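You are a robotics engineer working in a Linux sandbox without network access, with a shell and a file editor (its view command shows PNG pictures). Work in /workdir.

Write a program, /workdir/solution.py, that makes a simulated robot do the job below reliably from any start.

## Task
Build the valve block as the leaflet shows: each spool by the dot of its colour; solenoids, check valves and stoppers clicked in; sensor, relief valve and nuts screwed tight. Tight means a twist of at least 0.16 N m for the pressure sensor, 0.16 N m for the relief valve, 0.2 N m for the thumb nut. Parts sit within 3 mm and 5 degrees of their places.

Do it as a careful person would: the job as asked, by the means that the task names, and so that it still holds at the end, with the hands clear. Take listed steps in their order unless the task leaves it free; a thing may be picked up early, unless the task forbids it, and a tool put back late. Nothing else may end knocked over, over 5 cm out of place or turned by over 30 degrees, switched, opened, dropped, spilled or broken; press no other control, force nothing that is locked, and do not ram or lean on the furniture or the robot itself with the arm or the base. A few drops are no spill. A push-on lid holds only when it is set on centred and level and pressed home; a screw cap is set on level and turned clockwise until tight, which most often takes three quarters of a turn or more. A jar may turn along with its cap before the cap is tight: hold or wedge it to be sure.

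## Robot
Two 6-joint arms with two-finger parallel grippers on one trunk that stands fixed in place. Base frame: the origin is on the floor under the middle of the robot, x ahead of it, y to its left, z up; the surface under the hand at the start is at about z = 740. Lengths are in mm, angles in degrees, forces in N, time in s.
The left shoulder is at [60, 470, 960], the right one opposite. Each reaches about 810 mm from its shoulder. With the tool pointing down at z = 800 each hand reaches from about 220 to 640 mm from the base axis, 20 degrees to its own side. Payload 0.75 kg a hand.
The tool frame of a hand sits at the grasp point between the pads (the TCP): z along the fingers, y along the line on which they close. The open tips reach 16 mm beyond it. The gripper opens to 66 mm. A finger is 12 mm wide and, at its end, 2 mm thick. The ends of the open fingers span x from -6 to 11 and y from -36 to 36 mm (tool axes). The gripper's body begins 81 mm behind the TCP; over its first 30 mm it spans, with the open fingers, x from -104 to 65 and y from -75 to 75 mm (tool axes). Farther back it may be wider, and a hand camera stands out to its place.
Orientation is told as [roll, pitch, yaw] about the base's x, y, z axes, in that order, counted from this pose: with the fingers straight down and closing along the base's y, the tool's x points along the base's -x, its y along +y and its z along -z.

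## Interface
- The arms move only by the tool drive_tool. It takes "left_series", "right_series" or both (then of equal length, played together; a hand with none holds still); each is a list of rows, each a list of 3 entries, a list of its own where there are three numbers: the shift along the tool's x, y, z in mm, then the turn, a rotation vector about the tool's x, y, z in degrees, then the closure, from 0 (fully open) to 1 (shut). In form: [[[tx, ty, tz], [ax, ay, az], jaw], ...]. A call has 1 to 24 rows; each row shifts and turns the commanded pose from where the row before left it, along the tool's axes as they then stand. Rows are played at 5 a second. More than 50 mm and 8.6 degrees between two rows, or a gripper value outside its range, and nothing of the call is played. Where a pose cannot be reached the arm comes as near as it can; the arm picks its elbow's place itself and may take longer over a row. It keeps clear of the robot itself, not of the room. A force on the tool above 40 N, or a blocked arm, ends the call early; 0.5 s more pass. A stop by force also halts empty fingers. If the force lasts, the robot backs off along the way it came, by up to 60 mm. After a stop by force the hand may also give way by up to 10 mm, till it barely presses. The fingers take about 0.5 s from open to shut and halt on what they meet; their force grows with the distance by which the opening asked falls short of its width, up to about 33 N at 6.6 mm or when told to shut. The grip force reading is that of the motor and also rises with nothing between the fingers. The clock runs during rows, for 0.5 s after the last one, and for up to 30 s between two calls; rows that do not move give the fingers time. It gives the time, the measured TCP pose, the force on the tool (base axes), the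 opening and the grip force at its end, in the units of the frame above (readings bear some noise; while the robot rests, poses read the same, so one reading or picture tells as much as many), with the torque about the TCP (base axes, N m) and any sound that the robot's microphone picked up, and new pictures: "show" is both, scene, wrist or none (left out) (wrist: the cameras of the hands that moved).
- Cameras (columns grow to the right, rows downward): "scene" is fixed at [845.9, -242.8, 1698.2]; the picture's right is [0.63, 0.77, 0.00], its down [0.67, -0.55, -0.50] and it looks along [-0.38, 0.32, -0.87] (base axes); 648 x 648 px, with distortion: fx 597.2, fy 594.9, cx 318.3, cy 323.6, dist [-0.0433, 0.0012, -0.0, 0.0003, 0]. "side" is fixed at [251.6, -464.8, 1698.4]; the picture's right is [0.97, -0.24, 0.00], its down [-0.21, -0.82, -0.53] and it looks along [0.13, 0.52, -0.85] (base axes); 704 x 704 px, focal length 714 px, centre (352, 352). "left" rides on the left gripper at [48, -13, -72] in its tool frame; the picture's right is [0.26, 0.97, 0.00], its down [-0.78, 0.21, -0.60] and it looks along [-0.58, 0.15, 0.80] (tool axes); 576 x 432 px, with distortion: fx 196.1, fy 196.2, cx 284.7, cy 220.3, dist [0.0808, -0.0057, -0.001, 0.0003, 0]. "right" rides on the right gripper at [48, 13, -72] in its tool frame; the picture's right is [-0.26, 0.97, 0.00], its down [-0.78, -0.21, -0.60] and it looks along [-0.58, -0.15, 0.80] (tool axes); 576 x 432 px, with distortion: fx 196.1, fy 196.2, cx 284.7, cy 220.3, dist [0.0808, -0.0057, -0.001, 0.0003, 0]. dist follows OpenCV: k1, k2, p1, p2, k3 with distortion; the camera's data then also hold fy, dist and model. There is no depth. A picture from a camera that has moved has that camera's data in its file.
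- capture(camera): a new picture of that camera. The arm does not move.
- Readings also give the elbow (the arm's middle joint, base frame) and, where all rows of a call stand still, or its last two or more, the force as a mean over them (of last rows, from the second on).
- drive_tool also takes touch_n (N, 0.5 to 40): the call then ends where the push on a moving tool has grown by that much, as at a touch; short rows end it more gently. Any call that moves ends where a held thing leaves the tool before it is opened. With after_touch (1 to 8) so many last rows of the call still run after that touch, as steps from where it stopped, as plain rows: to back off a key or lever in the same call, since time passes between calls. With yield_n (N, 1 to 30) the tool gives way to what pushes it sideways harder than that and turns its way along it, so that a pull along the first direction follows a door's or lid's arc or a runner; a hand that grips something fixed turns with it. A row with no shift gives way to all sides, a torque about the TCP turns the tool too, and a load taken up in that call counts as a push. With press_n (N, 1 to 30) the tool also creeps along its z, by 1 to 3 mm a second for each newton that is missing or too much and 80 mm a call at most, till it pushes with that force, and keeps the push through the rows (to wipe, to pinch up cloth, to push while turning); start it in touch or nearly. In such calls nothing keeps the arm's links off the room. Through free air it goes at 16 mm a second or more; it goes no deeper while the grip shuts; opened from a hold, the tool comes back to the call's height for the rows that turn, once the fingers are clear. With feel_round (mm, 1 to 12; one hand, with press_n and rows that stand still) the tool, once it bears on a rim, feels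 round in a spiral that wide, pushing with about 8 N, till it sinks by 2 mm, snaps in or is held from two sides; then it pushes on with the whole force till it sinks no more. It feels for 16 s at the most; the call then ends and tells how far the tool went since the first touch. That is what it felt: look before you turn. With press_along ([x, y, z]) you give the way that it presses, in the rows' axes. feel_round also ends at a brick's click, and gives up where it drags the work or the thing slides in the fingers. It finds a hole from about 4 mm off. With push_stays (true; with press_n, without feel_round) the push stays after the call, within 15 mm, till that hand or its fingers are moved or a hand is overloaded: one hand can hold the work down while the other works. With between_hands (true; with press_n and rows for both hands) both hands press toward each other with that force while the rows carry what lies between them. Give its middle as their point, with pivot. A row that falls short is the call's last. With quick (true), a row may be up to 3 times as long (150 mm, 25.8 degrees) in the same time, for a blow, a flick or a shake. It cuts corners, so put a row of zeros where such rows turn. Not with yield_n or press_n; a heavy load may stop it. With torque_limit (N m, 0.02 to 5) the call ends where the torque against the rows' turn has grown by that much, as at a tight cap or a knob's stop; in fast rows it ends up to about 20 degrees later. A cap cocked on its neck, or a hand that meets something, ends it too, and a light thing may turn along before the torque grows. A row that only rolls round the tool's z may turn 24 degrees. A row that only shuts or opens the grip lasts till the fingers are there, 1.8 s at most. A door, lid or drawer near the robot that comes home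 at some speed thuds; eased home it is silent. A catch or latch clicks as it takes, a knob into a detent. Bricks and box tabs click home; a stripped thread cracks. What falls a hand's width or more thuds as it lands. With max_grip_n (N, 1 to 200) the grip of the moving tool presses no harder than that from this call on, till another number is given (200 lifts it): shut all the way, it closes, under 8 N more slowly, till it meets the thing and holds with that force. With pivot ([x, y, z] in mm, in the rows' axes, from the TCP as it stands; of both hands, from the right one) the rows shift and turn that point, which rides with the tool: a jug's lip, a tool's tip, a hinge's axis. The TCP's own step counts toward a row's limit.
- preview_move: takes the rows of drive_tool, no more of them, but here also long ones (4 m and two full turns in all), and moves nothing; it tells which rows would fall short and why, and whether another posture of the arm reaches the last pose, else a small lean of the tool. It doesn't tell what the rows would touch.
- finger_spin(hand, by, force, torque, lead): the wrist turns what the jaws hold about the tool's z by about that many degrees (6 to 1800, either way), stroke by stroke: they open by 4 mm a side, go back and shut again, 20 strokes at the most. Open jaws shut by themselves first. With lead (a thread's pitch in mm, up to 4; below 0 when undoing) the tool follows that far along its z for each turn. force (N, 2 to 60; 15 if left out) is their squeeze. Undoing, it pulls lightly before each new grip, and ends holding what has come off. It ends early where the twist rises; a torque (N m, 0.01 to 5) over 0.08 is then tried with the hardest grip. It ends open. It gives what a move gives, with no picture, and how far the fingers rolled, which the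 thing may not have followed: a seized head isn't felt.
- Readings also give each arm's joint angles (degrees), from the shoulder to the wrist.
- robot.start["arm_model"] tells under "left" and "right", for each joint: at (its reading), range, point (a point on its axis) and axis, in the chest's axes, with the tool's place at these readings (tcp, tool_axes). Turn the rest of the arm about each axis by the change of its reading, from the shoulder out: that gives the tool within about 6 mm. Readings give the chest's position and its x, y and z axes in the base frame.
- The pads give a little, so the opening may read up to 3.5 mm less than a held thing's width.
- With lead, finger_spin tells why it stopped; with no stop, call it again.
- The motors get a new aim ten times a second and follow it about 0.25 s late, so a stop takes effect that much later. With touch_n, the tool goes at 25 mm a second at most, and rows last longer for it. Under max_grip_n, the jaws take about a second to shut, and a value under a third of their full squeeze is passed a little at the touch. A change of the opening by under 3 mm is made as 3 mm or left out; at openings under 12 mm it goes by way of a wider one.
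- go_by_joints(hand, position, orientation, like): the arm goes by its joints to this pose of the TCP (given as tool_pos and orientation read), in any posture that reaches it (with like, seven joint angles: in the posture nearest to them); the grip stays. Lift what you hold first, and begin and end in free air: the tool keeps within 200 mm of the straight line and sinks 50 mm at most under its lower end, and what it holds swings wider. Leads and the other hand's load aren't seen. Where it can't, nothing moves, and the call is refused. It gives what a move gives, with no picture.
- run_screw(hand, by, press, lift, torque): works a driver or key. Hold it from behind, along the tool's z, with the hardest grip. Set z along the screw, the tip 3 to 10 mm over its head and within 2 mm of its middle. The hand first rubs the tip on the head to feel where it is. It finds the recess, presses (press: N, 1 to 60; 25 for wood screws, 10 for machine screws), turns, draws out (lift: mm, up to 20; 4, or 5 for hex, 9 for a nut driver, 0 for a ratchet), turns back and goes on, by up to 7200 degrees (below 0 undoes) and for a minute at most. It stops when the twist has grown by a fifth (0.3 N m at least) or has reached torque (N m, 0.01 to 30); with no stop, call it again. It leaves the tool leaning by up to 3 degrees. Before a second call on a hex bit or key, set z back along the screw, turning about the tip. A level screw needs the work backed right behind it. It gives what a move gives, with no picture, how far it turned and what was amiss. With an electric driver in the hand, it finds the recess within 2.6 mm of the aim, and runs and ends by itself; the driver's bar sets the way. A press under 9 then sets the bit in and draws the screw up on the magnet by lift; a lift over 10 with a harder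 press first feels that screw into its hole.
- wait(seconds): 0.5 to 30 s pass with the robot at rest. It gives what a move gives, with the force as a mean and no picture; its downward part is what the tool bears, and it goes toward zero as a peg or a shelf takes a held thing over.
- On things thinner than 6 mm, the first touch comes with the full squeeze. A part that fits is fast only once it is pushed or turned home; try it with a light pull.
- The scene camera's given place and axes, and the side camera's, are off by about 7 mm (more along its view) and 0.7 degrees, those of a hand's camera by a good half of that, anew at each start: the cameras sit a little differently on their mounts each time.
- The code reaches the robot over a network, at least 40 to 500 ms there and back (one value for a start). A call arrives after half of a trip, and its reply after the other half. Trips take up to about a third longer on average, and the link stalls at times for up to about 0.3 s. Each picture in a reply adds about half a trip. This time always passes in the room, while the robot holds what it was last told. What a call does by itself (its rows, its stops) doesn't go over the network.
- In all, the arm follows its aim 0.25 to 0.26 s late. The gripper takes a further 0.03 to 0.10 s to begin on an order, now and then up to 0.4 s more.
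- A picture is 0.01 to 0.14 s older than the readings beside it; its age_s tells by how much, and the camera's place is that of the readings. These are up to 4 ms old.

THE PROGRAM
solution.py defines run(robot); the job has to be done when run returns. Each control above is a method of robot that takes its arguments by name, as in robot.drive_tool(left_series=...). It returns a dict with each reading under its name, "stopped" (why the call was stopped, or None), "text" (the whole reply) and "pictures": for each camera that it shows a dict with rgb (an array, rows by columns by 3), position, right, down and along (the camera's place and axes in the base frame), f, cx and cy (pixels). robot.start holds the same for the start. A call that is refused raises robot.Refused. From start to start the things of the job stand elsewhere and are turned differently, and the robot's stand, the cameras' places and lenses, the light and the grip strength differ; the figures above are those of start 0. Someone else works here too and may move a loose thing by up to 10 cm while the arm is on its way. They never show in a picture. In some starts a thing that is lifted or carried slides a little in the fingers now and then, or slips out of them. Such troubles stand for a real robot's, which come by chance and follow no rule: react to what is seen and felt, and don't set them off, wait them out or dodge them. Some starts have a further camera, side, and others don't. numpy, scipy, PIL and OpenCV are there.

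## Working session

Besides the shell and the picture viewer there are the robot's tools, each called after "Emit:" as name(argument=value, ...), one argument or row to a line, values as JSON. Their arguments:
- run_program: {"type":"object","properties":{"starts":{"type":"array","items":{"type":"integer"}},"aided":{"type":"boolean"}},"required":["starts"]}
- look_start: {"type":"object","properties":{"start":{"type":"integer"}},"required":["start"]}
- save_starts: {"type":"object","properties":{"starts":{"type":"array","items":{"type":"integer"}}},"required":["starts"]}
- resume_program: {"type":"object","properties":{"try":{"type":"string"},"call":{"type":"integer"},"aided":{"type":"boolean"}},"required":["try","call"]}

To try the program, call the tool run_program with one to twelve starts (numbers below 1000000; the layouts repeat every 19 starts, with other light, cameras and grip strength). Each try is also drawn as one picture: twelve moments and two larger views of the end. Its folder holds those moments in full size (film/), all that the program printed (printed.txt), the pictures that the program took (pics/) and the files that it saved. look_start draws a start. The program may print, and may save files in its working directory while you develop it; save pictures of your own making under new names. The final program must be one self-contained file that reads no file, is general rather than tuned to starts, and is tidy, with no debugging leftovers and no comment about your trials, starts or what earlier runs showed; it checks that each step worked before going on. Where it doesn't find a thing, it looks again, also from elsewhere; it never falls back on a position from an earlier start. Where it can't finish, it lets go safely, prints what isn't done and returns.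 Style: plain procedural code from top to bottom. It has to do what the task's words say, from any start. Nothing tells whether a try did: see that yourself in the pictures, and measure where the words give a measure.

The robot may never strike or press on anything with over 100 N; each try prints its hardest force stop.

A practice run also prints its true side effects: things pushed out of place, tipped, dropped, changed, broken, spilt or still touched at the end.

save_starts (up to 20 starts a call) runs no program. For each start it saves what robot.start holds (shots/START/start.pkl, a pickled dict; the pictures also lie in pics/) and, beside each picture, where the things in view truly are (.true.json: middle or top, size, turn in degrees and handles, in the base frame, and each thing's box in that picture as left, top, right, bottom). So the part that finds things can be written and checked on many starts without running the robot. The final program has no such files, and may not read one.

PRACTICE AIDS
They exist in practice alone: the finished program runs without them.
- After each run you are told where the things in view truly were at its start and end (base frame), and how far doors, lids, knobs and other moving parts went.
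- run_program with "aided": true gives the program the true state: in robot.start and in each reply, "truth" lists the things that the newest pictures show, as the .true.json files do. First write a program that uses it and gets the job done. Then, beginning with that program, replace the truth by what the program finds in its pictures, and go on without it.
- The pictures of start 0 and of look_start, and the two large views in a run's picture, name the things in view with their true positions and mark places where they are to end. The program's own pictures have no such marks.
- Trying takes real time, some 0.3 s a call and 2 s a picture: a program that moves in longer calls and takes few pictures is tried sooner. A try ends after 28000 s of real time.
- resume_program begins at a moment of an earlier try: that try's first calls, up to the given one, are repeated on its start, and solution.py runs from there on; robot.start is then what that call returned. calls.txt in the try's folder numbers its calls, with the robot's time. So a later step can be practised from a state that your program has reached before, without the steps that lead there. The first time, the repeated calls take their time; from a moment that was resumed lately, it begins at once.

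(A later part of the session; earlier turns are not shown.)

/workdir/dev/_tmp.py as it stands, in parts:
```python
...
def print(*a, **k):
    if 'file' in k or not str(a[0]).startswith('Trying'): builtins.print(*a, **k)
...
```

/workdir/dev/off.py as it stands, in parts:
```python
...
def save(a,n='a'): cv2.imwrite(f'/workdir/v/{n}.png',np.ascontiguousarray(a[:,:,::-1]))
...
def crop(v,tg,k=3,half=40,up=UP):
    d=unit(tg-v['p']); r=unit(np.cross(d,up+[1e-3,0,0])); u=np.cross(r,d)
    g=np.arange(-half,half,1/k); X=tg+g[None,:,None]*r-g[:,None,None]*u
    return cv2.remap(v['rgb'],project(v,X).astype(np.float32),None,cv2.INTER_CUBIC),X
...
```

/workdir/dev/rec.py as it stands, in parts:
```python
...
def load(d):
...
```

Emit:
run_program(
  starts=[113,114,115,116,117,118,119,120,121,122,123,124],
)

```text
start 113: the program ran to its end; ended at 1505 s after 721 calls; force stops 0; side effects: none; picture: runs/038_start113/film.png
truly, at the start (base frame, mm): red spool middle [424.0, 386.0, 764.0], turned -100.0 degrees; blue spool middle [353.0, 354.0, 764.0], turned 9.0 degrees; red spool middle [368.0, 274.0, 764.0], turned -62.0 degrees; blue spool middle [460.0, 404.0, 768.0], turned -90.0 degrees; oil strainer middle [472.0, -364.0, 763.0], turned 60.0 degrees; retaining strap middle [320.0, 100.0, 758.0], turned -90.0 degrees; shift solenoid middle [386.0, 548.0, 754.0], turned -52.0 degrees; shift solenoid middle [625.0, 357.0, 754.0], turned -79.0 degrees; shift solenoid middle [572.0, 145.0, 754.0], turned -14.0 degrees; shift solenoid middle [583.0, -1.0, 754.0], turned -64.0 degrees; check valve middle [350.0, -43.0, 748.0], turned 71.0 degrees; port stopper middle [263.0, -215.0, 751.0], turned -160.0 degrees; thumb nut middle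 [372.0, -175.0, 753.0], turned 147.0 degrees; check valve middle [458.0, -178.0, 759.0], turned -90.0 degrees; port stopper middle [430.0, -333.0, 750.0], turned 48.0 degrees; thumb nut middle [604.0, -197.0, 753.0], turned -176.0 degrees
truly, at the end (base frame, mm): red spool middle [467.0, 78.0, 784.0], turned -128.0 degrees; blue spool middle [467.0, 122.0, 784.0], turned -6.0 degrees; red spool middle [467.0, 166.0, 784.0], turned -123.0 degrees; blue spool middle [467.0, 34.0, 784.0], turned -135.0 degrees; oil strainer middle [417.0, 190.0, 784.0], turned -137.0 degrees; retaining strap middle [467.0, 100.0, 840.0], turned -90.0 degrees; shift solenoid middle [467.0, 78.0, 820.0], turned 62.0 degrees; shift solenoid middle [467.0, 122.0, 820.0], turned 123.0 degrees; shift solenoid middle [467.0, 166.0, 820.0], turned 82.0 degrees; shift solenoid middle [467.0, 34.0, 820.0], turned -127.0 degrees; check valve middle [417.0, 46.0, 793.0], turned -174.0 degrees; port stopper middle [417.0, 82.0, 798.0], turned 58.0 degrees; thumb nut middle [467.0, 4.0, 857.0], turned 98.0 degrees; check valve middle [417.0, 154.0, 793.0], turned 29.0 degrees; port stopper middle [417.0, 118.0, 798.0], turned 26.0 degrees; thumb nut middle [467.0, 196.0, 857.0], turned -148.0 degrees
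Trying again: the arm was stopped on its way: stopped in row 5 (left hand): the held thing left the tool; the commanded pose is now the measured one
The nut is tight after 2272 degrees.
Trying again: the nut slipped in the fingers
Trying again: the nut did not go in
The nut is tight after 2220 degrees.
The sensor is tight after 1095 degrees.
The relief valve is tight after 1072 degrees.
The valve block is built.

start 114: the program ran to its end; ended at 1551 s after 715 calls; force stops 1, the hardest at 40 N; side effects: none; picture: runs/038_start114/film.png
truly, at the start (base frame, mm): red spool middle [460.0, 346.0, 768.0], turned -90.0 degrees; blue spool middle [609.0, 486.0, 764.0], turned -44.0 degrees; red spool middle [485.0, 253.0, 764.0], turned -166.0 degrees; blue spool middle [460.0, 404.0, 768.0], turned -90.0 degrees; oil strainer middle [553.0, 138.0, 763.0], turned -94.0 degrees; retaining strap middle [320.0, 100.0, 758.0], turned -90.0 degrees; shift solenoid middle [675.0, 340.0, 754.0], turned -20.0 degrees; shift solenoid middle [277.0, 328.0, 754.0], turned 5.0 degrees; shift solenoid middle [353.0, 258.0, 754.0], turned 97.0 degrees; shift solenoid middle [598.0, 97.0, 754.0], turned -82.0 degrees; check valve middle [363.0, -65.0, 748.0], turned -12.0 degrees; port stopper middle [543.0, 52.0, 751.0], turned -148.0 degrees; thumb nut middle [305.0, -83.0, 753.0], turned -144.0 degrees; check valve middle [357.0, -234.0, 748.0], turned -83.0 degrees; port stopper middle [344.0, -133.0, 751.0], turned -49.0 degrees; thumb nut middle [351.0, -300.0, 753.0], turned -10.0 degrees
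truly, at the end (base frame, mm): red spool middle [467.0, 78.0, 784.0], turned -119.0 degrees; blue spool middle [467.0, 122.0, 784.0], turned -81.0 degrees; red spool middle [467.0, 166.0, 784.0], turned 134.0 degrees; blue spool middle [467.0, 34.0, 784.0], turned -133.0 degrees; oil strainer middle [417.0, 190.0, 784.0], turned -96.0 degrees; retaining strap middle [467.0, 100.0, 840.0], turned -90.0 degrees; shift solenoid middle [467.0, 34.0, 820.0], turned -88.0 degrees; shift solenoid middle [467.0, 78.0, 820.0], turned 59.0 degrees; shift solenoid middle [467.0, 122.0, 820.0], turned 81.0 degrees; shift solenoid middle [467.0, 166.0, 820.0], turned 79.0 degrees; check valve middle [417.0, 154.0, 793.0], turned -117.0 degrees; port stopper middle [417.0, 82.0, 798.0], turned -156.0 degrees; thumb nut middle [467.0, 4.0, 857.0], turned 148.0 degrees; check valve middle [417.0, 46.0, 794.0], turned 176.0 degrees; port stopper middle [417.0, 118.0, 798.0], turned -16.0 degrees; thumb nut middle [467.0, 196.0, 857.0], turned -148.0 degrees
Trying again: the solenoid did not go in
The nut is tight after 2332 degrees.
The nut is tight after 2190 degrees.
The sensor is tight after 1095 degrees.
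The relief valve is tight after 1118 degrees.
The valve block is built.

start 115: the program ran to its end; ended at 1341 s after 639 calls; force stops 0; side effects: none; picture: runs/038_start115/film.png
truly, at the start (base frame, mm): red spool middle [350.0, 332.0, 764.0], turned 164.0 degrees; blue spool middle [370.0, 419.0, 764.0], turned 121.0 degrees; red spool middle [368.0, 186.0, 764.0], turned -119.0 degrees; blue spool middle [353.0, 379.0, 764.0], turned 154.0 degrees; oil strainer middle [675.0, -265.0, 763.0], turned 76.0 degrees; retaining strap middle [370.0, 50.0, 758.0], turned -90.0 degrees; shift solenoid middle [476.0, 512.0, 754.0], turned -144.0 degrees; shift solenoid middle [600.0, 32.0, 754.0], turned -49.0 degrees; shift solenoid middle [628.0, 163.0, 754.0], turned 68.0 degrees; shift solenoid middle [691.0, 484.0, 754.0], turned 23.0 degrees; check valve middle [413.0, -194.0, 748.0], turned 9.0 degrees; port stopper middle [654.0, -91.0, 751.0], turned 47.0 degrees; thumb nut middle [412.0, -35.0, 753.0], turned 58.0 degrees; check valve middle [354.0, -219.0, 748.0], turned 99.0 degrees; port stopper middle [685.0, -328.0, 751.0], turned 32.0 degrees; thumb nut middle [556.0, -380.0, 753.0], turned 92.0 degrees
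truly, at the end (base frame, mm): red spool middle [517.0, 116.0, 784.0], turned -164.0 degrees; oil strainer middle [467.0, 140.0, 784.0], turned 134.0 degrees; retaining strap middle [517.0, 50.0, 840.0], turned -90.0 degrees; shift solenoid middle [517.0, 28.0, 820.0], turned 119.0 degrees; shift solenoid middle [517.0, -16.0, 820.0], turned 132.0 degrees; shift solenoid middle [517.0, 116.0, 820.0], turned 79.0 degrees; shift solenoid middle [517.0, 72.0, 820.0], turned 33.0 degrees; check valve middle [467.0, -4.0, 793.0], turned 151.0 degrees; port stopper middle [467.0, 68.0, 798.0], turned 75.0 degrees; thumb nut middle [517.0, 146.0, 857.0], turned 105.0 degrees; check valve middle [467.0, 104.0, 794.0], turned -137.0 degrees; port stopper middle [467.0, 32.0, 798.0], turned 47.0 degrees; thumb nut middle [517.0, -46.0, 857.0], turned 75.0 degrees; pressure sensor middle [467.0, 140.0, 815.0], turned -142.0 degrees; relief valve middle [467.0, -40.0, 803.0], turned -83.0 degrees
Trying again: the arm was stopped on its way: stopped in row 4 (left hand): the held thing left the tool; the commanded pose is now the measured one
The nut is tight after 2250 degrees.
The nut is tight after 2220 degrees.
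The sensor is tight after 1072 degrees.
The relief valve is tight after 1088 degrees.
The valve block is built.

start 116: the program ran to its end; ended at 1955 s after 793 calls; force stops 5, the hardest at 44 N; side effects: none; picture: runs/038_start116/film.png
truly, at the start (base frame, mm): red spool middle [377.0, 124.0, 764.0], turned -147.0 degrees; blue spool middle [346.0, 316.0, 764.0], turned -95.0 degrees; red spool middle [362.0, 9.0, 764.0], turned -95.0 degrees; blue spool middle [277.0, 120.0, 764.0], turned 116.0 degrees; oil strainer middle [277.0, -314.0, 763.0], turned 135.0 degrees; retaining strap middle [320.0, -100.0, 758.0], turned -90.0 degrees; shift solenoid middle [540.0, 329.0, 754.0], turned 47.0 degrees; shift solenoid middle [329.0, 134.0, 754.0], turned 102.0 degrees; shift solenoid middle [598.0, -138.0, 754.0], turned 9.0 degrees; shift solenoid middle [556.0, -43.0, 754.0], turned -116.0 degrees; check valve middle [371.0, -250.0, 748.0], turned -98.0 degrees; port stopper middle [319.0, -362.0, 751.0], turned 158.0 degrees; thumb nut middle [489.0, -444.0, 769.0], turned 170.0 degrees; check valve middle [304.0, -245.0, 748.0], turned 11.0 degrees; port stopper middle [362.0, -425.0, 751.0], turned 135.0 degrees; thumb nut middle [519.0, -496.0, 769.0], turned 130.0 degrees
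truly, at the end (base frame, mm): red spool middle [467.0, -34.0, 784.0], turned -165.0 degrees; blue spool middle [467.0, -166.0, 784.0], turned 111.0 degrees; red spool middle [467.0, -122.0, 784.0], turned -119.0 degrees; oil strainer middle [417.0, -10.0, 784.0], turned -102.0 degrees; retaining strap middle [467.0, -100.0, 840.0], turned -90.0 degrees; shift solenoid middle [467.0, -78.0, 820.0], turned -119.0 degrees; shift solenoid middle [467.0, -34.0, 820.0], turned 78.0 degrees; shift solenoid middle [467.0, -166.0, 820.0], turned -103.0 degrees; shift solenoid middle [467.0, -122.0, 820.0], turned 71.0 degrees; check valve middle [417.0, -46.0, 793.0], turned -96.0 degrees; port stopper middle [417.0, -118.0, 798.0], turned 136.0 degrees; thumb nut middle [467.0, -4.0, 857.0], turned -175.0 degrees; check valve middle [417.0, -154.0, 793.0], turned 86.0 degrees; port stopper middle [417.0, -82.0, 798.0], turned 127.0 degrees; thumb nut middle [467.0, -196.0, 857.0], turned 131.0 degrees; pressure sensor middle [417.0, -10.0, 815.0], turned 162.0 degrees
The nut is tight after 2205 degrees.
The nut is tight after 2325 degrees.
The sensor is tight after 1102 degrees.
Trying again: the relief valve did not go in
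The relief valve is tight after 1110 degrees.
Trying again: the stopper is not in its seat
The valve block is built.

start 117: the program ran to its end; ended at 1614 s after 693 calls; force stops 0; side effects: none; picture: runs/038_start117/film.png
truly, at the start (base frame, mm): red spool middle [356.0, 313.0, 764.0], turned -63.0 degrees; blue spool middle [485.0, 544.0, 764.0], turned -15.0 degrees; red spool middle [304.0, 273.0, 764.0], turned 112.0 degrees; blue spool middle [429.0, 545.0, 764.0], turned -6.0 degrees; oil strainer middle [612.0, 283.0, 763.0], turned 47.0 degrees; retaining strap middle [370.0, 150.0, 758.0], turned -90.0 degrees; shift solenoid middle [441.0, 631.0, 754.0], turned 91.0 degrees; shift solenoid middle [633.0, 129.0, 754.0], turned -51.0 degrees; shift solenoid middle [427.0, 315.0, 757.0], turned 104.0 degrees; shift solenoid middle [450.0, 456.0, 754.0], turned 140.0 degrees; check valve middle [462.0, -16.0, 748.0], turned 104.0 degrees; port stopper middle [578.0, 32.0, 751.0], turned -22.0 degrees; thumb nut middle [444.0, -57.0, 753.0], turned -19.0 degrees; check valve middle [375.0, -122.0, 748.0], turned -54.0 degrees; port stopper middle [634.0, 25.0, 751.0], turned -88.0 degrees; thumb nut middle [555.0, -210.0, 769.0], turned -164.0 degrees
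truly, at the end (base frame, mm): red spool middle [517.0, 216.0, 784.0], turned -123.0 degrees; blue spool middle [517.0, 84.0, 784.0], turned -74.0 degrees; red spool middle [517.0, 128.0, 784.0], turned 111.0 degrees; blue spool middle [517.0, 172.0, 784.0], turned -50.0 degrees; oil strainer middle [467.0, 240.0, 784.0], turned 33.0 degrees; retaining strap middle [517.0, 150.0, 840.0], turned -90.0 degrees; shift solenoid middle [517.0, 172.0, 820.0], turned -129.0 degrees; shift solenoid middle [517.0, 84.0, 820.0], turned -57.0 degrees; shift solenoid middle [517.0, 216.0, 820.0], turned 91.0 degrees; shift solenoid middle [517.0, 128.0, 820.0], turned -161.0 degrees; check valve middle [467.0, 96.0, 793.0], turned 62.0 degrees; port stopper middle [467.0, 168.0, 798.0], turned 103.0 degrees; thumb nut middle [517.0, 54.0, 857.0], turned -114.0 degrees; check valve middle [467.0, 204.0, 793.0], turned -125.0 degrees; port stopper middle [467.0, 132.0, 798.0], turned -156.0 degrees; thumb nut middle [517.0, 246.0, 857.0], turned -119.0 degrees
The nut is tight after 2460 degrees.
The nut is tight after 2205 degrees.
The sensor is tight after 1095 degrees.
The relief valve is tight after 1110 degrees.
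The valve block is built.

start 118: the program ran to its end; ended at 1720 s after 707 calls; force stops 0; side effects: none; picture: runs/038_start118/film.png
truly, at the start (base frame, mm): red spool middle [272.0, 103.0, 764.0], turned -126.0 degrees; blue spool middle [424.0, 271.0, 764.0], turned 86.0 degrees; red spool middle [346.0, 5.0, 764.0], turned -130.0 degrees; blue spool middle [203.0, 75.0, 764.0], turned -33.0 degrees; oil strainer middle [559.0, -85.0, 763.0], turned -75.0 degrees; retaining strap middle [270.0, -150.0, 758.0], turned -90.0 degrees; shift solenoid middle [293.0, 239.0, 754.0], turned -166.0 degrees; shift solenoid middle [523.0, 78.0, 754.0], turned -124.0 degrees; shift solenoid middle [533.0, 166.0, 754.0], turned 161.0 degrees; shift solenoid middle [519.0, -33.0, 754.0], turned -70.0 degrees; check valve middle [370.0, -411.0, 748.0], turned 75.0 degrees; port stopper middle [641.0, -456.0, 751.0], turned -108.0 degrees; thumb nut middle [504.0, -291.0, 753.0], turned -134.0 degrees; check valve middle [374.0, -476.0, 748.0], turned 86.0 degrees; port stopper middle [292.0, -391.0, 751.0], turned -116.0 degrees; thumb nut middle [428.0, -490.0, 769.0], turned -41.0 degrees
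truly, at the end (base frame, mm): red spool middle [417.0, -84.0, 784.0], turned -141.0 degrees; blue spool middle [417.0, -216.0, 784.0], turned 79.0 degrees; red spool middle [417.0, -172.0, 784.0], turned -152.0 degrees; blue spool middle [417.0, -128.0, 784.0], turned 28.0 degrees; oil strainer middle [367.0, -60.0, 784.0], turned -55.0 degrees; retaining strap middle [418.0, -150.0, 840.0], turned -90.0 degrees; shift solenoid middle [417.0, -172.0, 820.0], turned 154.0 degrees; shift solenoid middle [417.0, -216.0, 820.0], turned -64.0 degrees; shift solenoid middle [417.0, -84.0, 820.0], turned 90.0 degrees; shift solenoid middle [417.0, -128.0, 820.0], turned 46.0 degrees; check valve middle [367.0, -204.0, 793.0], turned 101.0 degrees; port stopper middle [367.0, -168.0, 798.0], turned -62.0 degrees; thumb nut middle [417.0, -246.0, 857.0], turned -169.0 degrees; check valve middle [367.0, -96.0, 793.0], turned -118.0 degrees; port stopper middle [367.0, -132.0, 798.0], turned -122.0 degrees; thumb nut middle [417.0, -54.0, 857.0], turned -47.0 degrees
Trying again: the blue spool slipped in the fingers
Trying again: the arm was stopped on its way: stopped in row 1 (right hand): the held thing left the tool; the commanded pose is now the measured one
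Trying again: the arm was stopped on its way: stopped in row 13 (right hand): the held thing left the tool; the commanded pose is now the measured one
The nut is tight after 2212 degrees.
The nut is tight after 2220 degrees.
Trying again: the sensor did not go in
The sensor is tight after 1110 degrees.
Trying again: the relief valve slipped in the fingers
The relief valve is tight after 1095 degrees.
Trying again: the fingers did not get down beside the check valve
The valve block is built.

start 119: the program ran to its end; ended at 1443 s after 635 calls; force stops 1, the hardest at 40 N; side effects: none; picture: runs/038_start119/film.png
truly, at the start (base frame, mm): red spool middle [270.0, 344.0, 764.0], turned -62.0 degrees; blue spool middle [340.0, 469.0, 764.0], turned -165.0 degrees; red spool middle [365.0, 359.0, 764.0], turned -120.0 degrees; blue spool middle [382.0, 409.0, 764.0], turned 107.0 degrees; oil strainer middle [624.0, 175.0, 763.0], turned 9.0 degrees; retaining strap middle [320.0, 200.0, 758.0], turned -90.0 degrees; shift solenoid middle [622.0, 457.0, 754.0], turned -51.0 degrees; shift solenoid middle [566.0, 178.0, 754.0], turned -59.0 degrees; shift solenoid middle [565.0, 286.0, 754.0], turned -17.0 degrees; shift solenoid middle [276.0, 443.0, 754.0], turned 121.0 degrees; check valve middle [421.0, 32.0, 748.0], turned -112.0 degrees; port stopper middle [617.0, -66.0, 751.0], turned 166.0 degrees; thumb nut middle [469.0, -192.0, 769.0], turned -158.0 degrees; check valve middle [519.0, -50.0, 759.0], turned 80.0 degrees; port stopper middle [261.0, 132.0, 751.0], turned -178.0 degrees; thumb nut middle [478.0, -248.0, 753.0], turned 114.0 degrees
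truly, at the end (base frame, mm): red spool middle [467.0, 178.0, 784.0], turned -70.0 degrees; blue spool middle [467.0, 222.0, 784.0], turned 166.0 degrees; red spool middle [467.0, 266.0, 784.0], turned 173.0 degrees; blue spool middle [467.0, 134.0, 784.0], turned 31.0 degrees; oil strainer middle [417.0, 290.0, 784.0], turned 40.0 degrees; retaining strap middle [467.0, 200.0, 840.0], turned -90.0 degrees; shift solenoid middle [467.0, 134.0, 820.0], turned 102.0 degrees; shift solenoid middle [467.0, 222.0, 820.0], turned -148.0 degrees; shift solenoid middle [467.0, 266.0, 820.0], turned 101.0 degrees; shift solenoid middle [467.0, 178.0, 820.0], turned -153.0 degrees; check valve middle [417.0, 254.0, 794.0], turned -131.0 degrees; port stopper middle [417.0, 218.0, 798.0], turned -119.0 degrees; thumb nut middle [467.0, 296.0, 857.0], turned -111.0 degrees; check valve middle [417.0, 146.0, 793.0], turned 57.0 degrees; port stopper middle [417.0, 182.0, 798.0], turned -135.0 degrees; thumb nut middle [467.0, 104.0, 857.0], turned -11.0 degrees
The nut is tight after 2220 degrees.
The nut is tight after 2190 degrees.
The sensor is tight after 1102 degrees.
The relief valve is tight after 1088 degrees.
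The valve block is built.

start 120: the program ran to its end; ended at 1549 s after 631 calls; force stops 1, the hardest at 40 N; side effects: none; picture: runs/038_start120/film.png
truly, at the start (base frame, mm): red spool middle [353.0, 356.0, 764.0], turned -17.0 degrees; blue spool middle [372.0, 556.0, 764.0], turned -135.0 degrees; red spool middle [388.0, 295.0, 764.0], turned -86.0 degrees; blue spool middle [361.0, 409.0, 764.0], turned 171.0 degrees; oil strainer middle [590.0, -241.0, 763.0], turned 7.0 degrees; retaining strap middle [320.0, 100.0, 758.0], turned -90.0 degrees; shift solenoid middle [367.0, 231.0, 754.0], turned 88.0 degrees; shift solenoid middle [581.0, 360.0, 754.0], turned -48.0 degrees; shift solenoid middle [584.0, 302.0, 754.0], turned -31.0 degrees; shift solenoid middle [314.0, 284.0, 754.0], turned 77.0 degrees; check valve middle [458.0, -130.0, 759.0], turned -90.0 degrees; port stopper middle [338.0, -223.0, 751.0], turned -70.0 degrees; thumb nut middle [396.0, -126.0, 753.0], turned -20.0 degrees; check valve middle [416.0, -214.0, 748.0], turned -135.0 degrees; port stopper middle [702.0, -274.0, 751.0], turned -106.0 degrees; thumb nut middle [555.0, -338.0, 753.0], turned 18.0 degrees
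truly, at the end (base frame, mm): red spool middle [467.0, 78.0, 784.0], turned -39.0 degrees; blue spool middle [467.0, 122.0, 784.0], turned 173.0 degrees; red spool middle [467.0, 166.0, 784.0], turned -146.0 degrees; blue spool middle [467.0, 34.0, 784.0], turned -68.0 degrees; oil strainer middle [417.0, 190.0, 784.0], turned 115.0 degrees; retaining strap middle [467.0, 100.0, 840.0], turned -90.0 degrees; shift solenoid middle [467.0, 78.0, 820.0], turned 100.0 degrees; shift solenoid middle [467.0, 166.0, 820.0], turned 129.0 degrees; shift solenoid middle [467.0, 122.0, 820.0], turned 167.0 degrees; shift solenoid middle [467.0, 34.0, 820.0], turned 67.0 degrees; check valve middle [417.0, 154.0, 793.0], turned -165.0 degrees; port stopper middle [417.0, 82.0, 798.0], turned 76.0 degrees; thumb nut middle [467.0, 4.0, 857.0], turned -50.0 degrees; check valve middle [417.0, 46.0, 793.0], turned 72.0 degrees; port stopper middle [417.0, 118.0, 798.0], turned -57.0 degrees; thumb nut middle [467.0, 196.0, 857.0], turned -49.0 degrees
The nut is tight after 2580 degrees.
The nut is tight after 2198 degrees.
The sensor is tight after 1102 degrees.
The relief valve is tight after 1095 degrees.
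The valve block is built.

start 121: the program ran to its end; ended at 1608 s after 725 calls; force stops 4, the hardest at 53 N; side effects: none; picture: runs/038_start121/film.png
truly, at the start (base frame, mm): red spool middle [394.0, 100.0, 764.0], turned -50.0 degrees; blue spool middle [368.0, 393.0, 764.0], turned 112.0 degrees; red spool middle [336.0, 183.0, 764.0], turned 121.0 degrees; blue spool middle [437.0, 148.0, 764.0], turned -3.0 degrees; oil strainer middle [398.0, -191.0, 763.0], turned 37.0 degrees; retaining strap middle [370.0, -50.0, 758.0], turned -90.0 degrees; shift solenoid middle [334.0, 103.0, 754.0], turned 151.0 degrees; shift solenoid middle [611.0, -12.0, 754.0], turned -48.0 degrees; shift solenoid middle [619.0, -160.0, 754.0], turned -137.0 degrees; shift solenoid middle [625.0, 370.0, 754.0], turned 86.0 degrees; check valve middle [306.0, -176.0, 748.0], turned 150.0 degrees; port stopper middle [671.0, -258.0, 751.0], turned -118.0 degrees; thumb nut middle [467.0, -337.0, 753.0], turned -24.0 degrees; check valve middle [378.0, -304.0, 748.0], turned -79.0 degrees; port stopper middle [546.0, -200.0, 755.0], turned 142.0 degrees; thumb nut middle [592.0, -438.0, 769.0], turned 104.0 degrees
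truly, at the end (base frame, mm): red spool middle [517.0, -72.0, 784.0], turned -71.0 degrees; blue spool middle [517.0, -28.0, 784.0], turned -84.0 degrees; red spool middle [517.0, 16.0, 784.0], turned 98.0 degrees; blue spool middle [517.0, -116.0, 784.0], turned -87.0 degrees; oil strainer middle [467.0, 40.0, 784.0], turned 79.0 degrees; retaining strap middle [517.0, -50.0, 840.0], turned -90.0 degrees; shift solenoid middle [517.0, 16.0, 820.0], turned 101.0 degrees; shift solenoid middle [517.0, -28.0, 820.0], turned -57.0 degrees; shift solenoid middle [517.0, -116.0, 820.0], turned -73.0 degrees; shift solenoid middle [517.0, -72.0, 820.0], turned 138.0 degrees; check valve middle [467.0, -104.0, 793.0], turned 143.0 degrees; port stopper middle [467.0, -32.0, 798.0], turned -97.0 degrees; thumb nut middle [517.0, 46.0, 857.0], turned 178.0 degrees; check valve middle [467.0, 4.0, 793.0], turned -115.0 degrees; port stopper middle [467.0, -68.0, 798.0], turned -149.0 degrees; thumb nut middle [517.0, -146.0, 857.0], turned 113.0 degrees
The nut is tight after 2205 degrees.
The nut is tight after 2400 degrees.
The sensor is tight after 1095 degrees.
The relief valve is tight after 1110 degrees.
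Trying again: the stopper is not in its seat
The valve block is built.

start 122: the program ran to its end; ended at 1487 s after 739 calls; force stops 0; side effects: none; picture: runs/038_start122/film.png
truly, at the start (base frame, mm): red spool middle [291.0, 252.0, 764.0], turned 92.0 degrees; blue spool middle [455.0, 529.0, 764.0], turned 20.0 degrees; red spool middle [390.0, 274.0, 764.0], turned 11.0 degrees; blue spool middle [320.0, 383.0, 764.0], turned -161.0 degrees; oil strainer middle [406.0, -305.0, 763.0], turned -53.0 degrees; retaining strap middle [319.0, 100.0, 758.0], turned -88.0 degrees; shift solenoid middle [564.0, 85.0, 754.0], turned 29.0 degrees; shift solenoid middle [368.0, 521.0, 754.0], turned 87.0 degrees; shift solenoid middle [343.0, 214.0, 754.0], turned -172.0 degrees; shift solenoid middle [338.0, 300.0, 754.0], turned 107.0 degrees; check valve middle [371.0, -37.0, 748.0], turned 63.0 degrees; port stopper middle [347.0, -260.0, 751.0], turned 9.0 degrees; thumb nut middle [477.0, -198.0, 769.0], turned 129.0 degrees; check valve middle [293.0, -189.0, 748.0], turned 53.0 degrees; port stopper middle [559.0, -215.0, 751.0], turned 140.0 degrees; thumb nut middle [546.0, -38.0, 753.0], turned -112.0 degrees
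truly, at the end (base frame, mm): red spool middle [467.0, 166.0, 784.0], turned 49.0 degrees; blue spool middle [467.0, 122.0, 784.0], turned -25.0 degrees; red spool middle [467.0, 78.0, 784.0], turned -10.0 degrees; blue spool middle [467.0, 34.0, 784.0], turned -47.0 degrees; oil strainer middle [417.0, 190.0, 784.0], turned 111.0 degrees; retaining strap middle [467.0, 100.0, 840.0], turned -90.0 degrees; shift solenoid middle [467.0, 122.0, 820.0], turned 124.0 degrees; shift solenoid middle [467.0, 78.0, 820.0], turned 59.0 degrees; shift solenoid middle [467.0, 34.0, 820.0], turned -152.0 degrees; shift solenoid middle [467.0, 166.0, 820.0], turned 82.0 degrees; check valve middle [417.0, 154.0, 793.0], turned -133.0 degrees; port stopper middle [417.0, 82.0, 798.0], turned 150.0 degrees; thumb nut middle [467.0, 4.0, 857.0], turned 126.0 degrees; check valve middle [417.0, 46.0, 793.0], turned 153.0 degrees; port stopper middle [417.0, 118.0, 798.0], turned -165.0 degrees; thumb nut middle [467.0, 196.0, 857.0], turned -134.0 degrees
The nut is tight after 2318 degrees.
The nut is tight after 2205 degrees.
Trying again: the sensor did not go in
The sensor is tight after 1080 degrees.
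The relief valve is tight after 1110 degrees.
The valve block is built.

start 123: the program ran to its end; ended at 1621 s after 765 calls; force stops 4, the hardest at 53 N; side effects: none; picture: runs/038_start123/film.png
truly, at the start (base frame, mm): red spool middle [381.0, 208.0, 764.0], turned 73.0 degrees; blue spool middle [392.0, 436.0, 764.0], turned -103.0 degrees; red spool middle [510.0, 238.0, 768.0], turned -90.0 degrees; blue spool middle [453.0, 342.0, 764.0], turned 123.0 degrees; oil strainer middle [324.0, -359.0, 763.0], turned 111.0 degrees; retaining strap middle [370.0, 50.0, 758.0], turned -90.0 degrees; shift solenoid middle [328.0, 440.0, 754.0], turned -133.0 degrees; shift solenoid middle [615.0, 256.0, 754.0], turned -2.0 degrees; shift solenoid middle [450.0, 210.0, 757.0], turned -165.0 degrees; shift solenoid middle [741.0, 422.0, 754.0], turned 35.0 degrees; check valve middle [467.0, -194.0, 748.0], turned -122.0 degrees; port stopper middle [422.0, -202.0, 751.0], turned 151.0 degrees; thumb nut middle [533.0, -183.0, 769.0], turned -46.0 degrees; check valve middle [508.0, -228.0, 759.0], turned -90.0 degrees; port stopper middle [368.0, -92.0, 751.0], turned 162.0 degrees; thumb nut middle [372.0, -180.0, 753.0], turned 172.0 degrees
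truly, at the end (base frame, mm): red spool middle [517.0, 116.0, 784.0], turned 20.0 degrees; blue spool middle [517.0, -16.0, 784.0], turned 16.0 degrees; red spool middle [517.0, 28.0, 784.0], turned -111.0 degrees; blue spool middle [517.0, 72.0, 784.0], turned 100.0 degrees; oil strainer middle [467.0, 140.0, 784.0], turned -31.0 degrees; retaining strap middle [517.0, 50.0, 840.0], turned -90.0 degrees; shift solenoid middle [517.0, 72.0, 820.0], turned -164.0 degrees; shift solenoid middle [517.0, 28.0, 820.0], turned 106.0 degrees; shift solenoid middle [517.0, 116.0, 820.0], turned -165.0 degrees; shift solenoid middle [517.0, -16.0, 820.0], turned 147.0 degrees; check valve middle [467.0, -4.0, 794.0], turned 177.0 degrees; port stopper middle [467.0, 32.0, 798.0], turned 142.0 degrees; thumb nut middle [517.0, -46.0, 857.0], turned -52.0 degrees; check valve middle [467.0, 104.0, 793.0], turned -161.0 degrees; port stopper middle [467.0, 68.0, 798.0], turned 168.0 degrees; thumb nut middle [517.0, 146.0, 857.0], turned 4.0 degrees
Trying again: the red spool did not go in
The nut is tight after 2190 degrees.
The nut is tight after 2460 degrees.
The sensor is tight after 1102 degrees.
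The relief valve is tight after 1095 degrees.
Trying again: the stopper is not in its seat
The valve block is built.

start 124: the program ran to its end; ended at 1586 s after 755 calls; force stops 0; side effects: none; picture: runs/038_start124/film.png
truly, at the start (base frame, mm): red spool middle [341.0, 62.0, 764.0], turned -148.0 degrees; blue spool middle [373.0, 256.0, 764.0], turned -48.0 degrees; red spool middle [267.0, -10.0, 764.0], turned -67.0 degrees; blue spool middle [521.0, 231.0, 764.0], turned 88.0 degrees; oil strainer middle [348.0, -210.0, 759.0], turned 89.0 degrees; retaining strap middle [320.0, -200.0, 758.0], turned -90.0 degrees; shift solenoid middle [708.0, 148.0, 754.0], turned -29.0 degrees; shift solenoid middle [598.0, -131.0, 754.0], turned 100.0 degrees; shift solenoid middle [559.0, -239.0, 754.0], turned 18.0 degrees; shift solenoid middle [611.0, 136.0, 754.0], turned 161.0 degrees; check valve middle [402.0, -356.0, 748.0], turned -40.0 degrees; port stopper middle [382.0, -532.0, 751.0], turned -44.0 degrees; thumb nut middle [574.0, -322.0, 753.0], turned 31.0 degrees; check valve middle [458.0, -478.0, 759.0], turned -90.0 degrees; port stopper middle [343.0, -408.0, 751.0], turned 29.0 degrees; thumb nut middle [313.0, -358.0, 753.0], turned 30.0 degrees
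truly, at the end (base frame, mm): red spool middle [467.0, -134.0, 784.0], turned -157.0 degrees; blue spool middle [467.0, -266.0, 784.0], turned -45.0 degrees; red spool middle [467.0, -222.0, 784.0], turned -104.0 degrees; blue spool middle [467.0, -178.0, 784.0], turned 41.0 degrees; oil strainer middle [417.0, -110.0, 784.0], turned -155.0 degrees; retaining strap middle [467.0, -200.0, 840.0], turned -90.0 degrees; shift solenoid middle [467.0, -222.0, 820.0], turned -79.0 degrees; shift solenoid middle [467.0, -178.0, 820.0], turned -25.0 degrees; shift solenoid middle [467.0, -266.0, 820.0], turned 92.0 degrees; shift solenoid middle [467.0, -134.0, 820.0], turned 97.0 degrees; check valve middle [417.0, -146.0, 793.0], turned -102.0 degrees; port stopper middle [417.0, -182.0, 798.0], turned -37.0 degrees; thumb nut middle [467.0, -104.0, 857.0], turned 39.0 degrees; check valve middle [417.0, -254.0, 793.0], turned 38.0 degrees; port stopper middle [417.0, -218.0, 798.0], turned 29.0 degrees; thumb nut middle [467.0, -296.0, 857.0], turned 10.0 degrees
The nut is tight after 2220 degrees.
Trying again: the nut slipped in the fingers
The nut is tight after 2205 degrees.
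The sensor is tight after 1110 degrees.
The relief valve is tight after 1095 degrees.
Trying again: the check valve did not go in
The valve block is built.
```

```bash
cd /workdir && cp solution.py bak/final_2.py && rm -rf bak/src_i && cp -r src bak/src_i && ls runs/038_start116 runs/038_start116/film | head -50
```

```text
runs/038_start116:
calls.txt
film
film.png
pics
printed.txt
solution.py

runs/038_start116/film:
00_0s.png
01_55s.png
02_110s.png
03_192s.png
04_300s.png
05_464s.png
06_712s.png
07_879s.png
08_1086s.png
09_1341s.png
10_1652s.png
11_1955s.png
```

View /workdir/runs/038_start116/film.png

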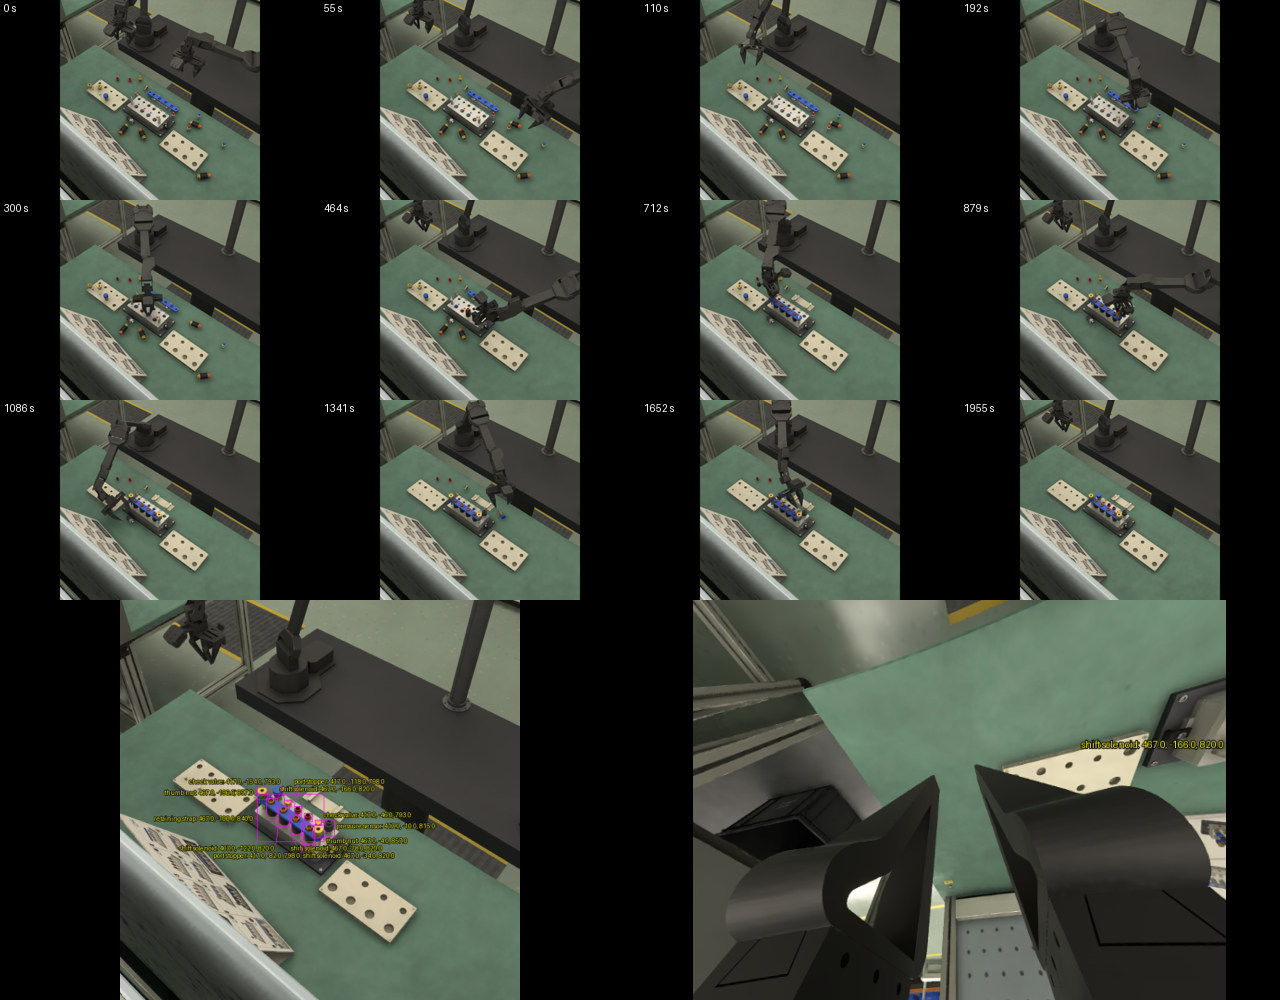

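```bash
cd /workdir && ls runs/038_start116/pics | tail -8; python3 - <<'E'
from PIL import Image
import glob
for s in (113,116):
    f=sorted(glob.glob(f'runs/038_start{s}/film/*.png'))[-1]
    print(f, Image.open(f).size)
E
tail -5 runs/038_start116/calls.txt | cut -c1-300
```

```text
843_right.json
843_right.png
844_right.json
844_right.png
850_right.json
850_right.png
858_right.json
858_right.png
runs/038_start113/film/11_1505s.png (640, 400)
runs/038_start116/film/11_1955s.png (640, 400)
789 1944.8 s drive_tool
790 1946.1 s drive_tool
791 1947.7 s drive_tool
792 1950.2 s drive_tool
793 1954.3 s drive_tool
```

```bash
cd /workdir && python3 - <<'E'
from PIL import Image, ImageDraw
import glob, json, numpy as np
blocks={0:(445,100),1:(495,50),2:(445,-100),3:(495,150),4:(395,-150),5:(445,200),6:(445,100),7:(495,-50),8:(445,100),9:(495,50),10:(445,-200),11:(445,100),12:(445,100),13:(445,-200),14:(445,100),15:(445,0),16:(445,-100),17:(445,-100),18:(445,100)}
for s in (113,116):
    print(s,[p.split('/')[-1] for p in sorted(glob.glob(f'runs/038_start{s}/pics/*.png'))[-14:]])
print(open(sorted(glob.glob('runs/038_start116/pics/*.json'))[-1]).read()[:600])
E
sed -n 1,200p src/70_main.py | tail -120
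```

```text
113 ['684_right.png', '703_right.png', '713_right.png', '714_right.png', '719_right.png', '733_right.png', '744_right.png', '745_right.png', '751_right.png', '759_right.png', '762_right.png', '763_right.png', '770_right.png', '780_right.png']
116 ['726_right.png', '766_right.png', '792_right.png', '793_right.png', '795_right.png', '801_right.png', '809_right.png', '810_right.png', '815_right.png', '841_right.png', '843_right.png', '844_right.png', '850_right.png', '858_right.png']
{"position": [375.8, -68.5, 938.9], "right": [0.3978, 0.9173, 0.0175], "down": [0.7616, -0.3408, 0.5513], "along": [0.5117, -0.206, -0.8341], "f": 196.1, "cx": 284.7, "cy": 220.3, "fy": 196.2, "dist": [0.0808, -0.0057, -0.001, 0.0003, 0], "model": "radial", "age_s": 0.073}

def make_room(part):
    """For a part that can't be taken up: moves a neighbour out of the way, or else the part itself."""
    if not part["sure"]:
        return inspect(part)
    cost = pick_costs(part, obstacles(part), 3)[0].min()
    for other in sorted(but(STATE["loose"], part), key=lambda other: np.linalg.norm(other["p"] - part["p"]))[:4]:
        if pick_costs(part, obstacles(part, other), 3)[0].min() < cost - 1:
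            move = plan_move(other, seats_of(other["kind"]), 3, False)
            if np.isfinite(move["cost"]):
                return carry_out(move)
    move = plan_push(part)
    if not np.isfinite(move["cost"]):
        part["sure"] = False
        raise Trouble("the %s can't be got at" % part["kind"])
    if look_before(move):
        push_aside(move)


def set_aside(part):
    """Does the next thing that brings a part to a free place on the mat."""
    part["set aside"] = part.get("set aside", 0) + 1
    move = plan_move(part, seats_of(part["kind"]), 3, False)
    if np.isfinite(move["cost"]):
        carry_out(move)
    else:
        make_room(part)


def shut_in(part, steps):
    """Whether the parts that are fitted before a part would make it hard to take up."""
    upto = [seats[0]["kind"] for seats in steps].index(part["kind"])
    if part["p"][0] < STATE["fixture"]["block"][0] + 30 and off_block(part) > 70 or "spool" in part["kind"]:
        return False
    later = obstacles(part, further=[seat for seats in steps[:upto + 1] for seat in seats])
    if pick_costs(part, later, 1)[0].min() < 8:
        return False
    now, cost = pick_costs(part, obstacles(part), 3)[0].min(), pick_costs(part, later, 3)[0].min()
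    return cost >= max(8, now + 2)


def fetch_early(steps):
    """Brings the parts that the growing assembly would shut in to a free place."""
    passed = []
    for _ in range(80):
        try:
            catch_up()
            parts = but(STATE["loose"], *passed)
            if not parts:
                return
            part = min(parts, key=lambda part: part.get("set aside", 0) // 3)
            if part.get("set aside", 0) < 14 and shut_in(part, steps):
                set_aside(part)
            else:
                passed.append(part)
        except Trouble as trouble:
            print("Trying again:", trouble)


def advance(seats):
    """Does the next thing that brings a part nearer to one of some empty seats. What lies on the block goes first."""
    kind = seats[0]["kind"]
    strays = [part for part in STATE["loose"] if off_block(part) < 0 and part.get("set aside", 0) < 6]
    parts = of_kind(STATE["loose"], kind)
    if strays:
        return set_aside(strays[0])
    if not parts:
        return search(kind)
    move = best_move(parts, seats)
    if np.isfinite(move["cost"]):
        carry_out(move)
    else:
        make_room(min(parts, key=lambda part: part["sure"]))


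def do_step(seats):
    """Fills some seats, with a limited number of attempts. Tells whether that worked."""
    for _ in range(16 + 8 * len(seats)):
        try:
            catch_up()
            begun = [part for part in STATE["fitted"] if not part["done"]]
            if begun:
                (screw_tight if begun[0]["kind"] in THREADS else press_home)(begun[0])
            elif empty(seats):
                advance(empty(seats))
            else:
                return True
        except Trouble as trouble:
            print("Trying again:", trouble)
    return False


def finish():
    """Sets down what is still held and takes the hands away."""
    for _ in range(4):
        try:
            clear_hands()
            for hand in SIDE:
                park(hand)
            return
        except Trouble as trouble:
            print("Trying again:", trouble)


def run(robot):
    begin(robot)
    try:
        survey()
    except Trouble as trouble:
        print("Nothing is fitted:", trouble)
        return
    steps = leaflet_steps()
    STATE["seats"] = sum(steps, [])
    fetch_early(steps)
    for seats in steps:
        if not do_step(seats):
            break
    finish()
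    left = but(STATE["seats"], *[part["seat"] for part in STATE["fitted"] if part["done"]])
    print("Not done: " + ", ".join(seat["kind"] for seat in left) if left else "The valve block is built.")
```

```bash
cd /workdir && cat > endview.py <<'E'
import sys, glob, json, numpy as np
from PIL import Image, ImageDraw
blocks={0:(445,100),1:(495,50),2:(445,-100),3:(495,150),4:(395,-150),5:(445,200),6:(445,100),7:(495,-50),8:(445,100),9:(495,50),10:(445,-200),11:(445,100),12:(445,100),13:(445,-200),14:(445,100),15:(445,0),16:(445,-100),17:(445,-100),18:(445,100)}
run=sys.argv[1]
dirs=sorted(glob.glob(f'runs/{run}_start*'))
W,H=400,300
out=Image.new('RGB',(W*4,H*((len(dirs)+3)//4)))
for i,d in enumerate(dirs):
    s=int(d.split('start')[1]); bx,by=blocks[s%19]
    best=None
    for j in sorted(glob.glob(d+'/pics/*.json'),key=lambda p:int(p.split('/')[-1].split('_')[0]))[-5:]:
        c=json.load(open(j))
        if 'scene' in j or 'side' in j: continue
        def pr(p):
            v=np.array(p)-c['position']; z=v@c['along']
            return c['cx']+c['f']*(v@c['right'])/z, c['cy']+c['f']*(v@c['down'])/z
        pts=np.array([pr((bx-28,by+y,z)) for y in (-105,105) for z in (785,835)])
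        if pts[:,0].min()>0 and pts[:,0].max()<576 and pts[:,1].min()>0 and pts[:,1].max()<400: best=(j,pts)
    if best is None: continue
    j,pts=best
    im=Image.open(j[:-5]+'.png').convert('RGB')
    m=pts.mean(0); w=max(np.ptp(pts[:,0])*1.15,np.ptp(pts[:,1])*1.15*4/3)
    im=im.crop((int(m[0]-w/2),int(m[1]-w*3/8),int(m[0]+w/2),int(m[1]+w*3/8))).resize((W,H),Image.LANCZOS)
    ImageDraw.Draw(im).text((4,4),f'{s} {j.split("/")[-1]}',fill=(255,255,0))
    out.paste(im,(W*(i%4),H*(i//4)))
out.save(f'/tmp/end_{run}.png')
out=Image.new('RGB',(W*4,H*((len(dirs)+3)//4)))
for i,d in enumerate(dirs):
    im=Image.open(d+'/film.png').convert('RGB')
    f=sorted(glob.glob(d+'/film/*.png'))[-1]
    im=Image.open(f).convert('RGB')
    s=int(d.split('start')[1]); bx,by=blocks[s%19]
    c=json.load(open(d+'/pics/000_scene.json'))
    v=np.array([bx,by,800])-c['position']; z=v@c['along']
    k=400/648
    u,vv=120+k*(c['cx']+c['f']*(v@c['right'])/z), k*(c['cy']+c['f']*(v@c['down'])/z)
    im=im.crop((int(u-64),int(vv-48),int(u+64),int(vv+48))).resize((W,H),Image.LANCZOS)
    ImageDraw.Draw(im).text((4,4),f'{s}',fill=(255,255,0))
    out.paste(im,(W*(i%4),H*(i//4)))
out.save(f'/tmp/ends_{run}.png')
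E
python3 endview.py 038
```

```text
(no output)
```

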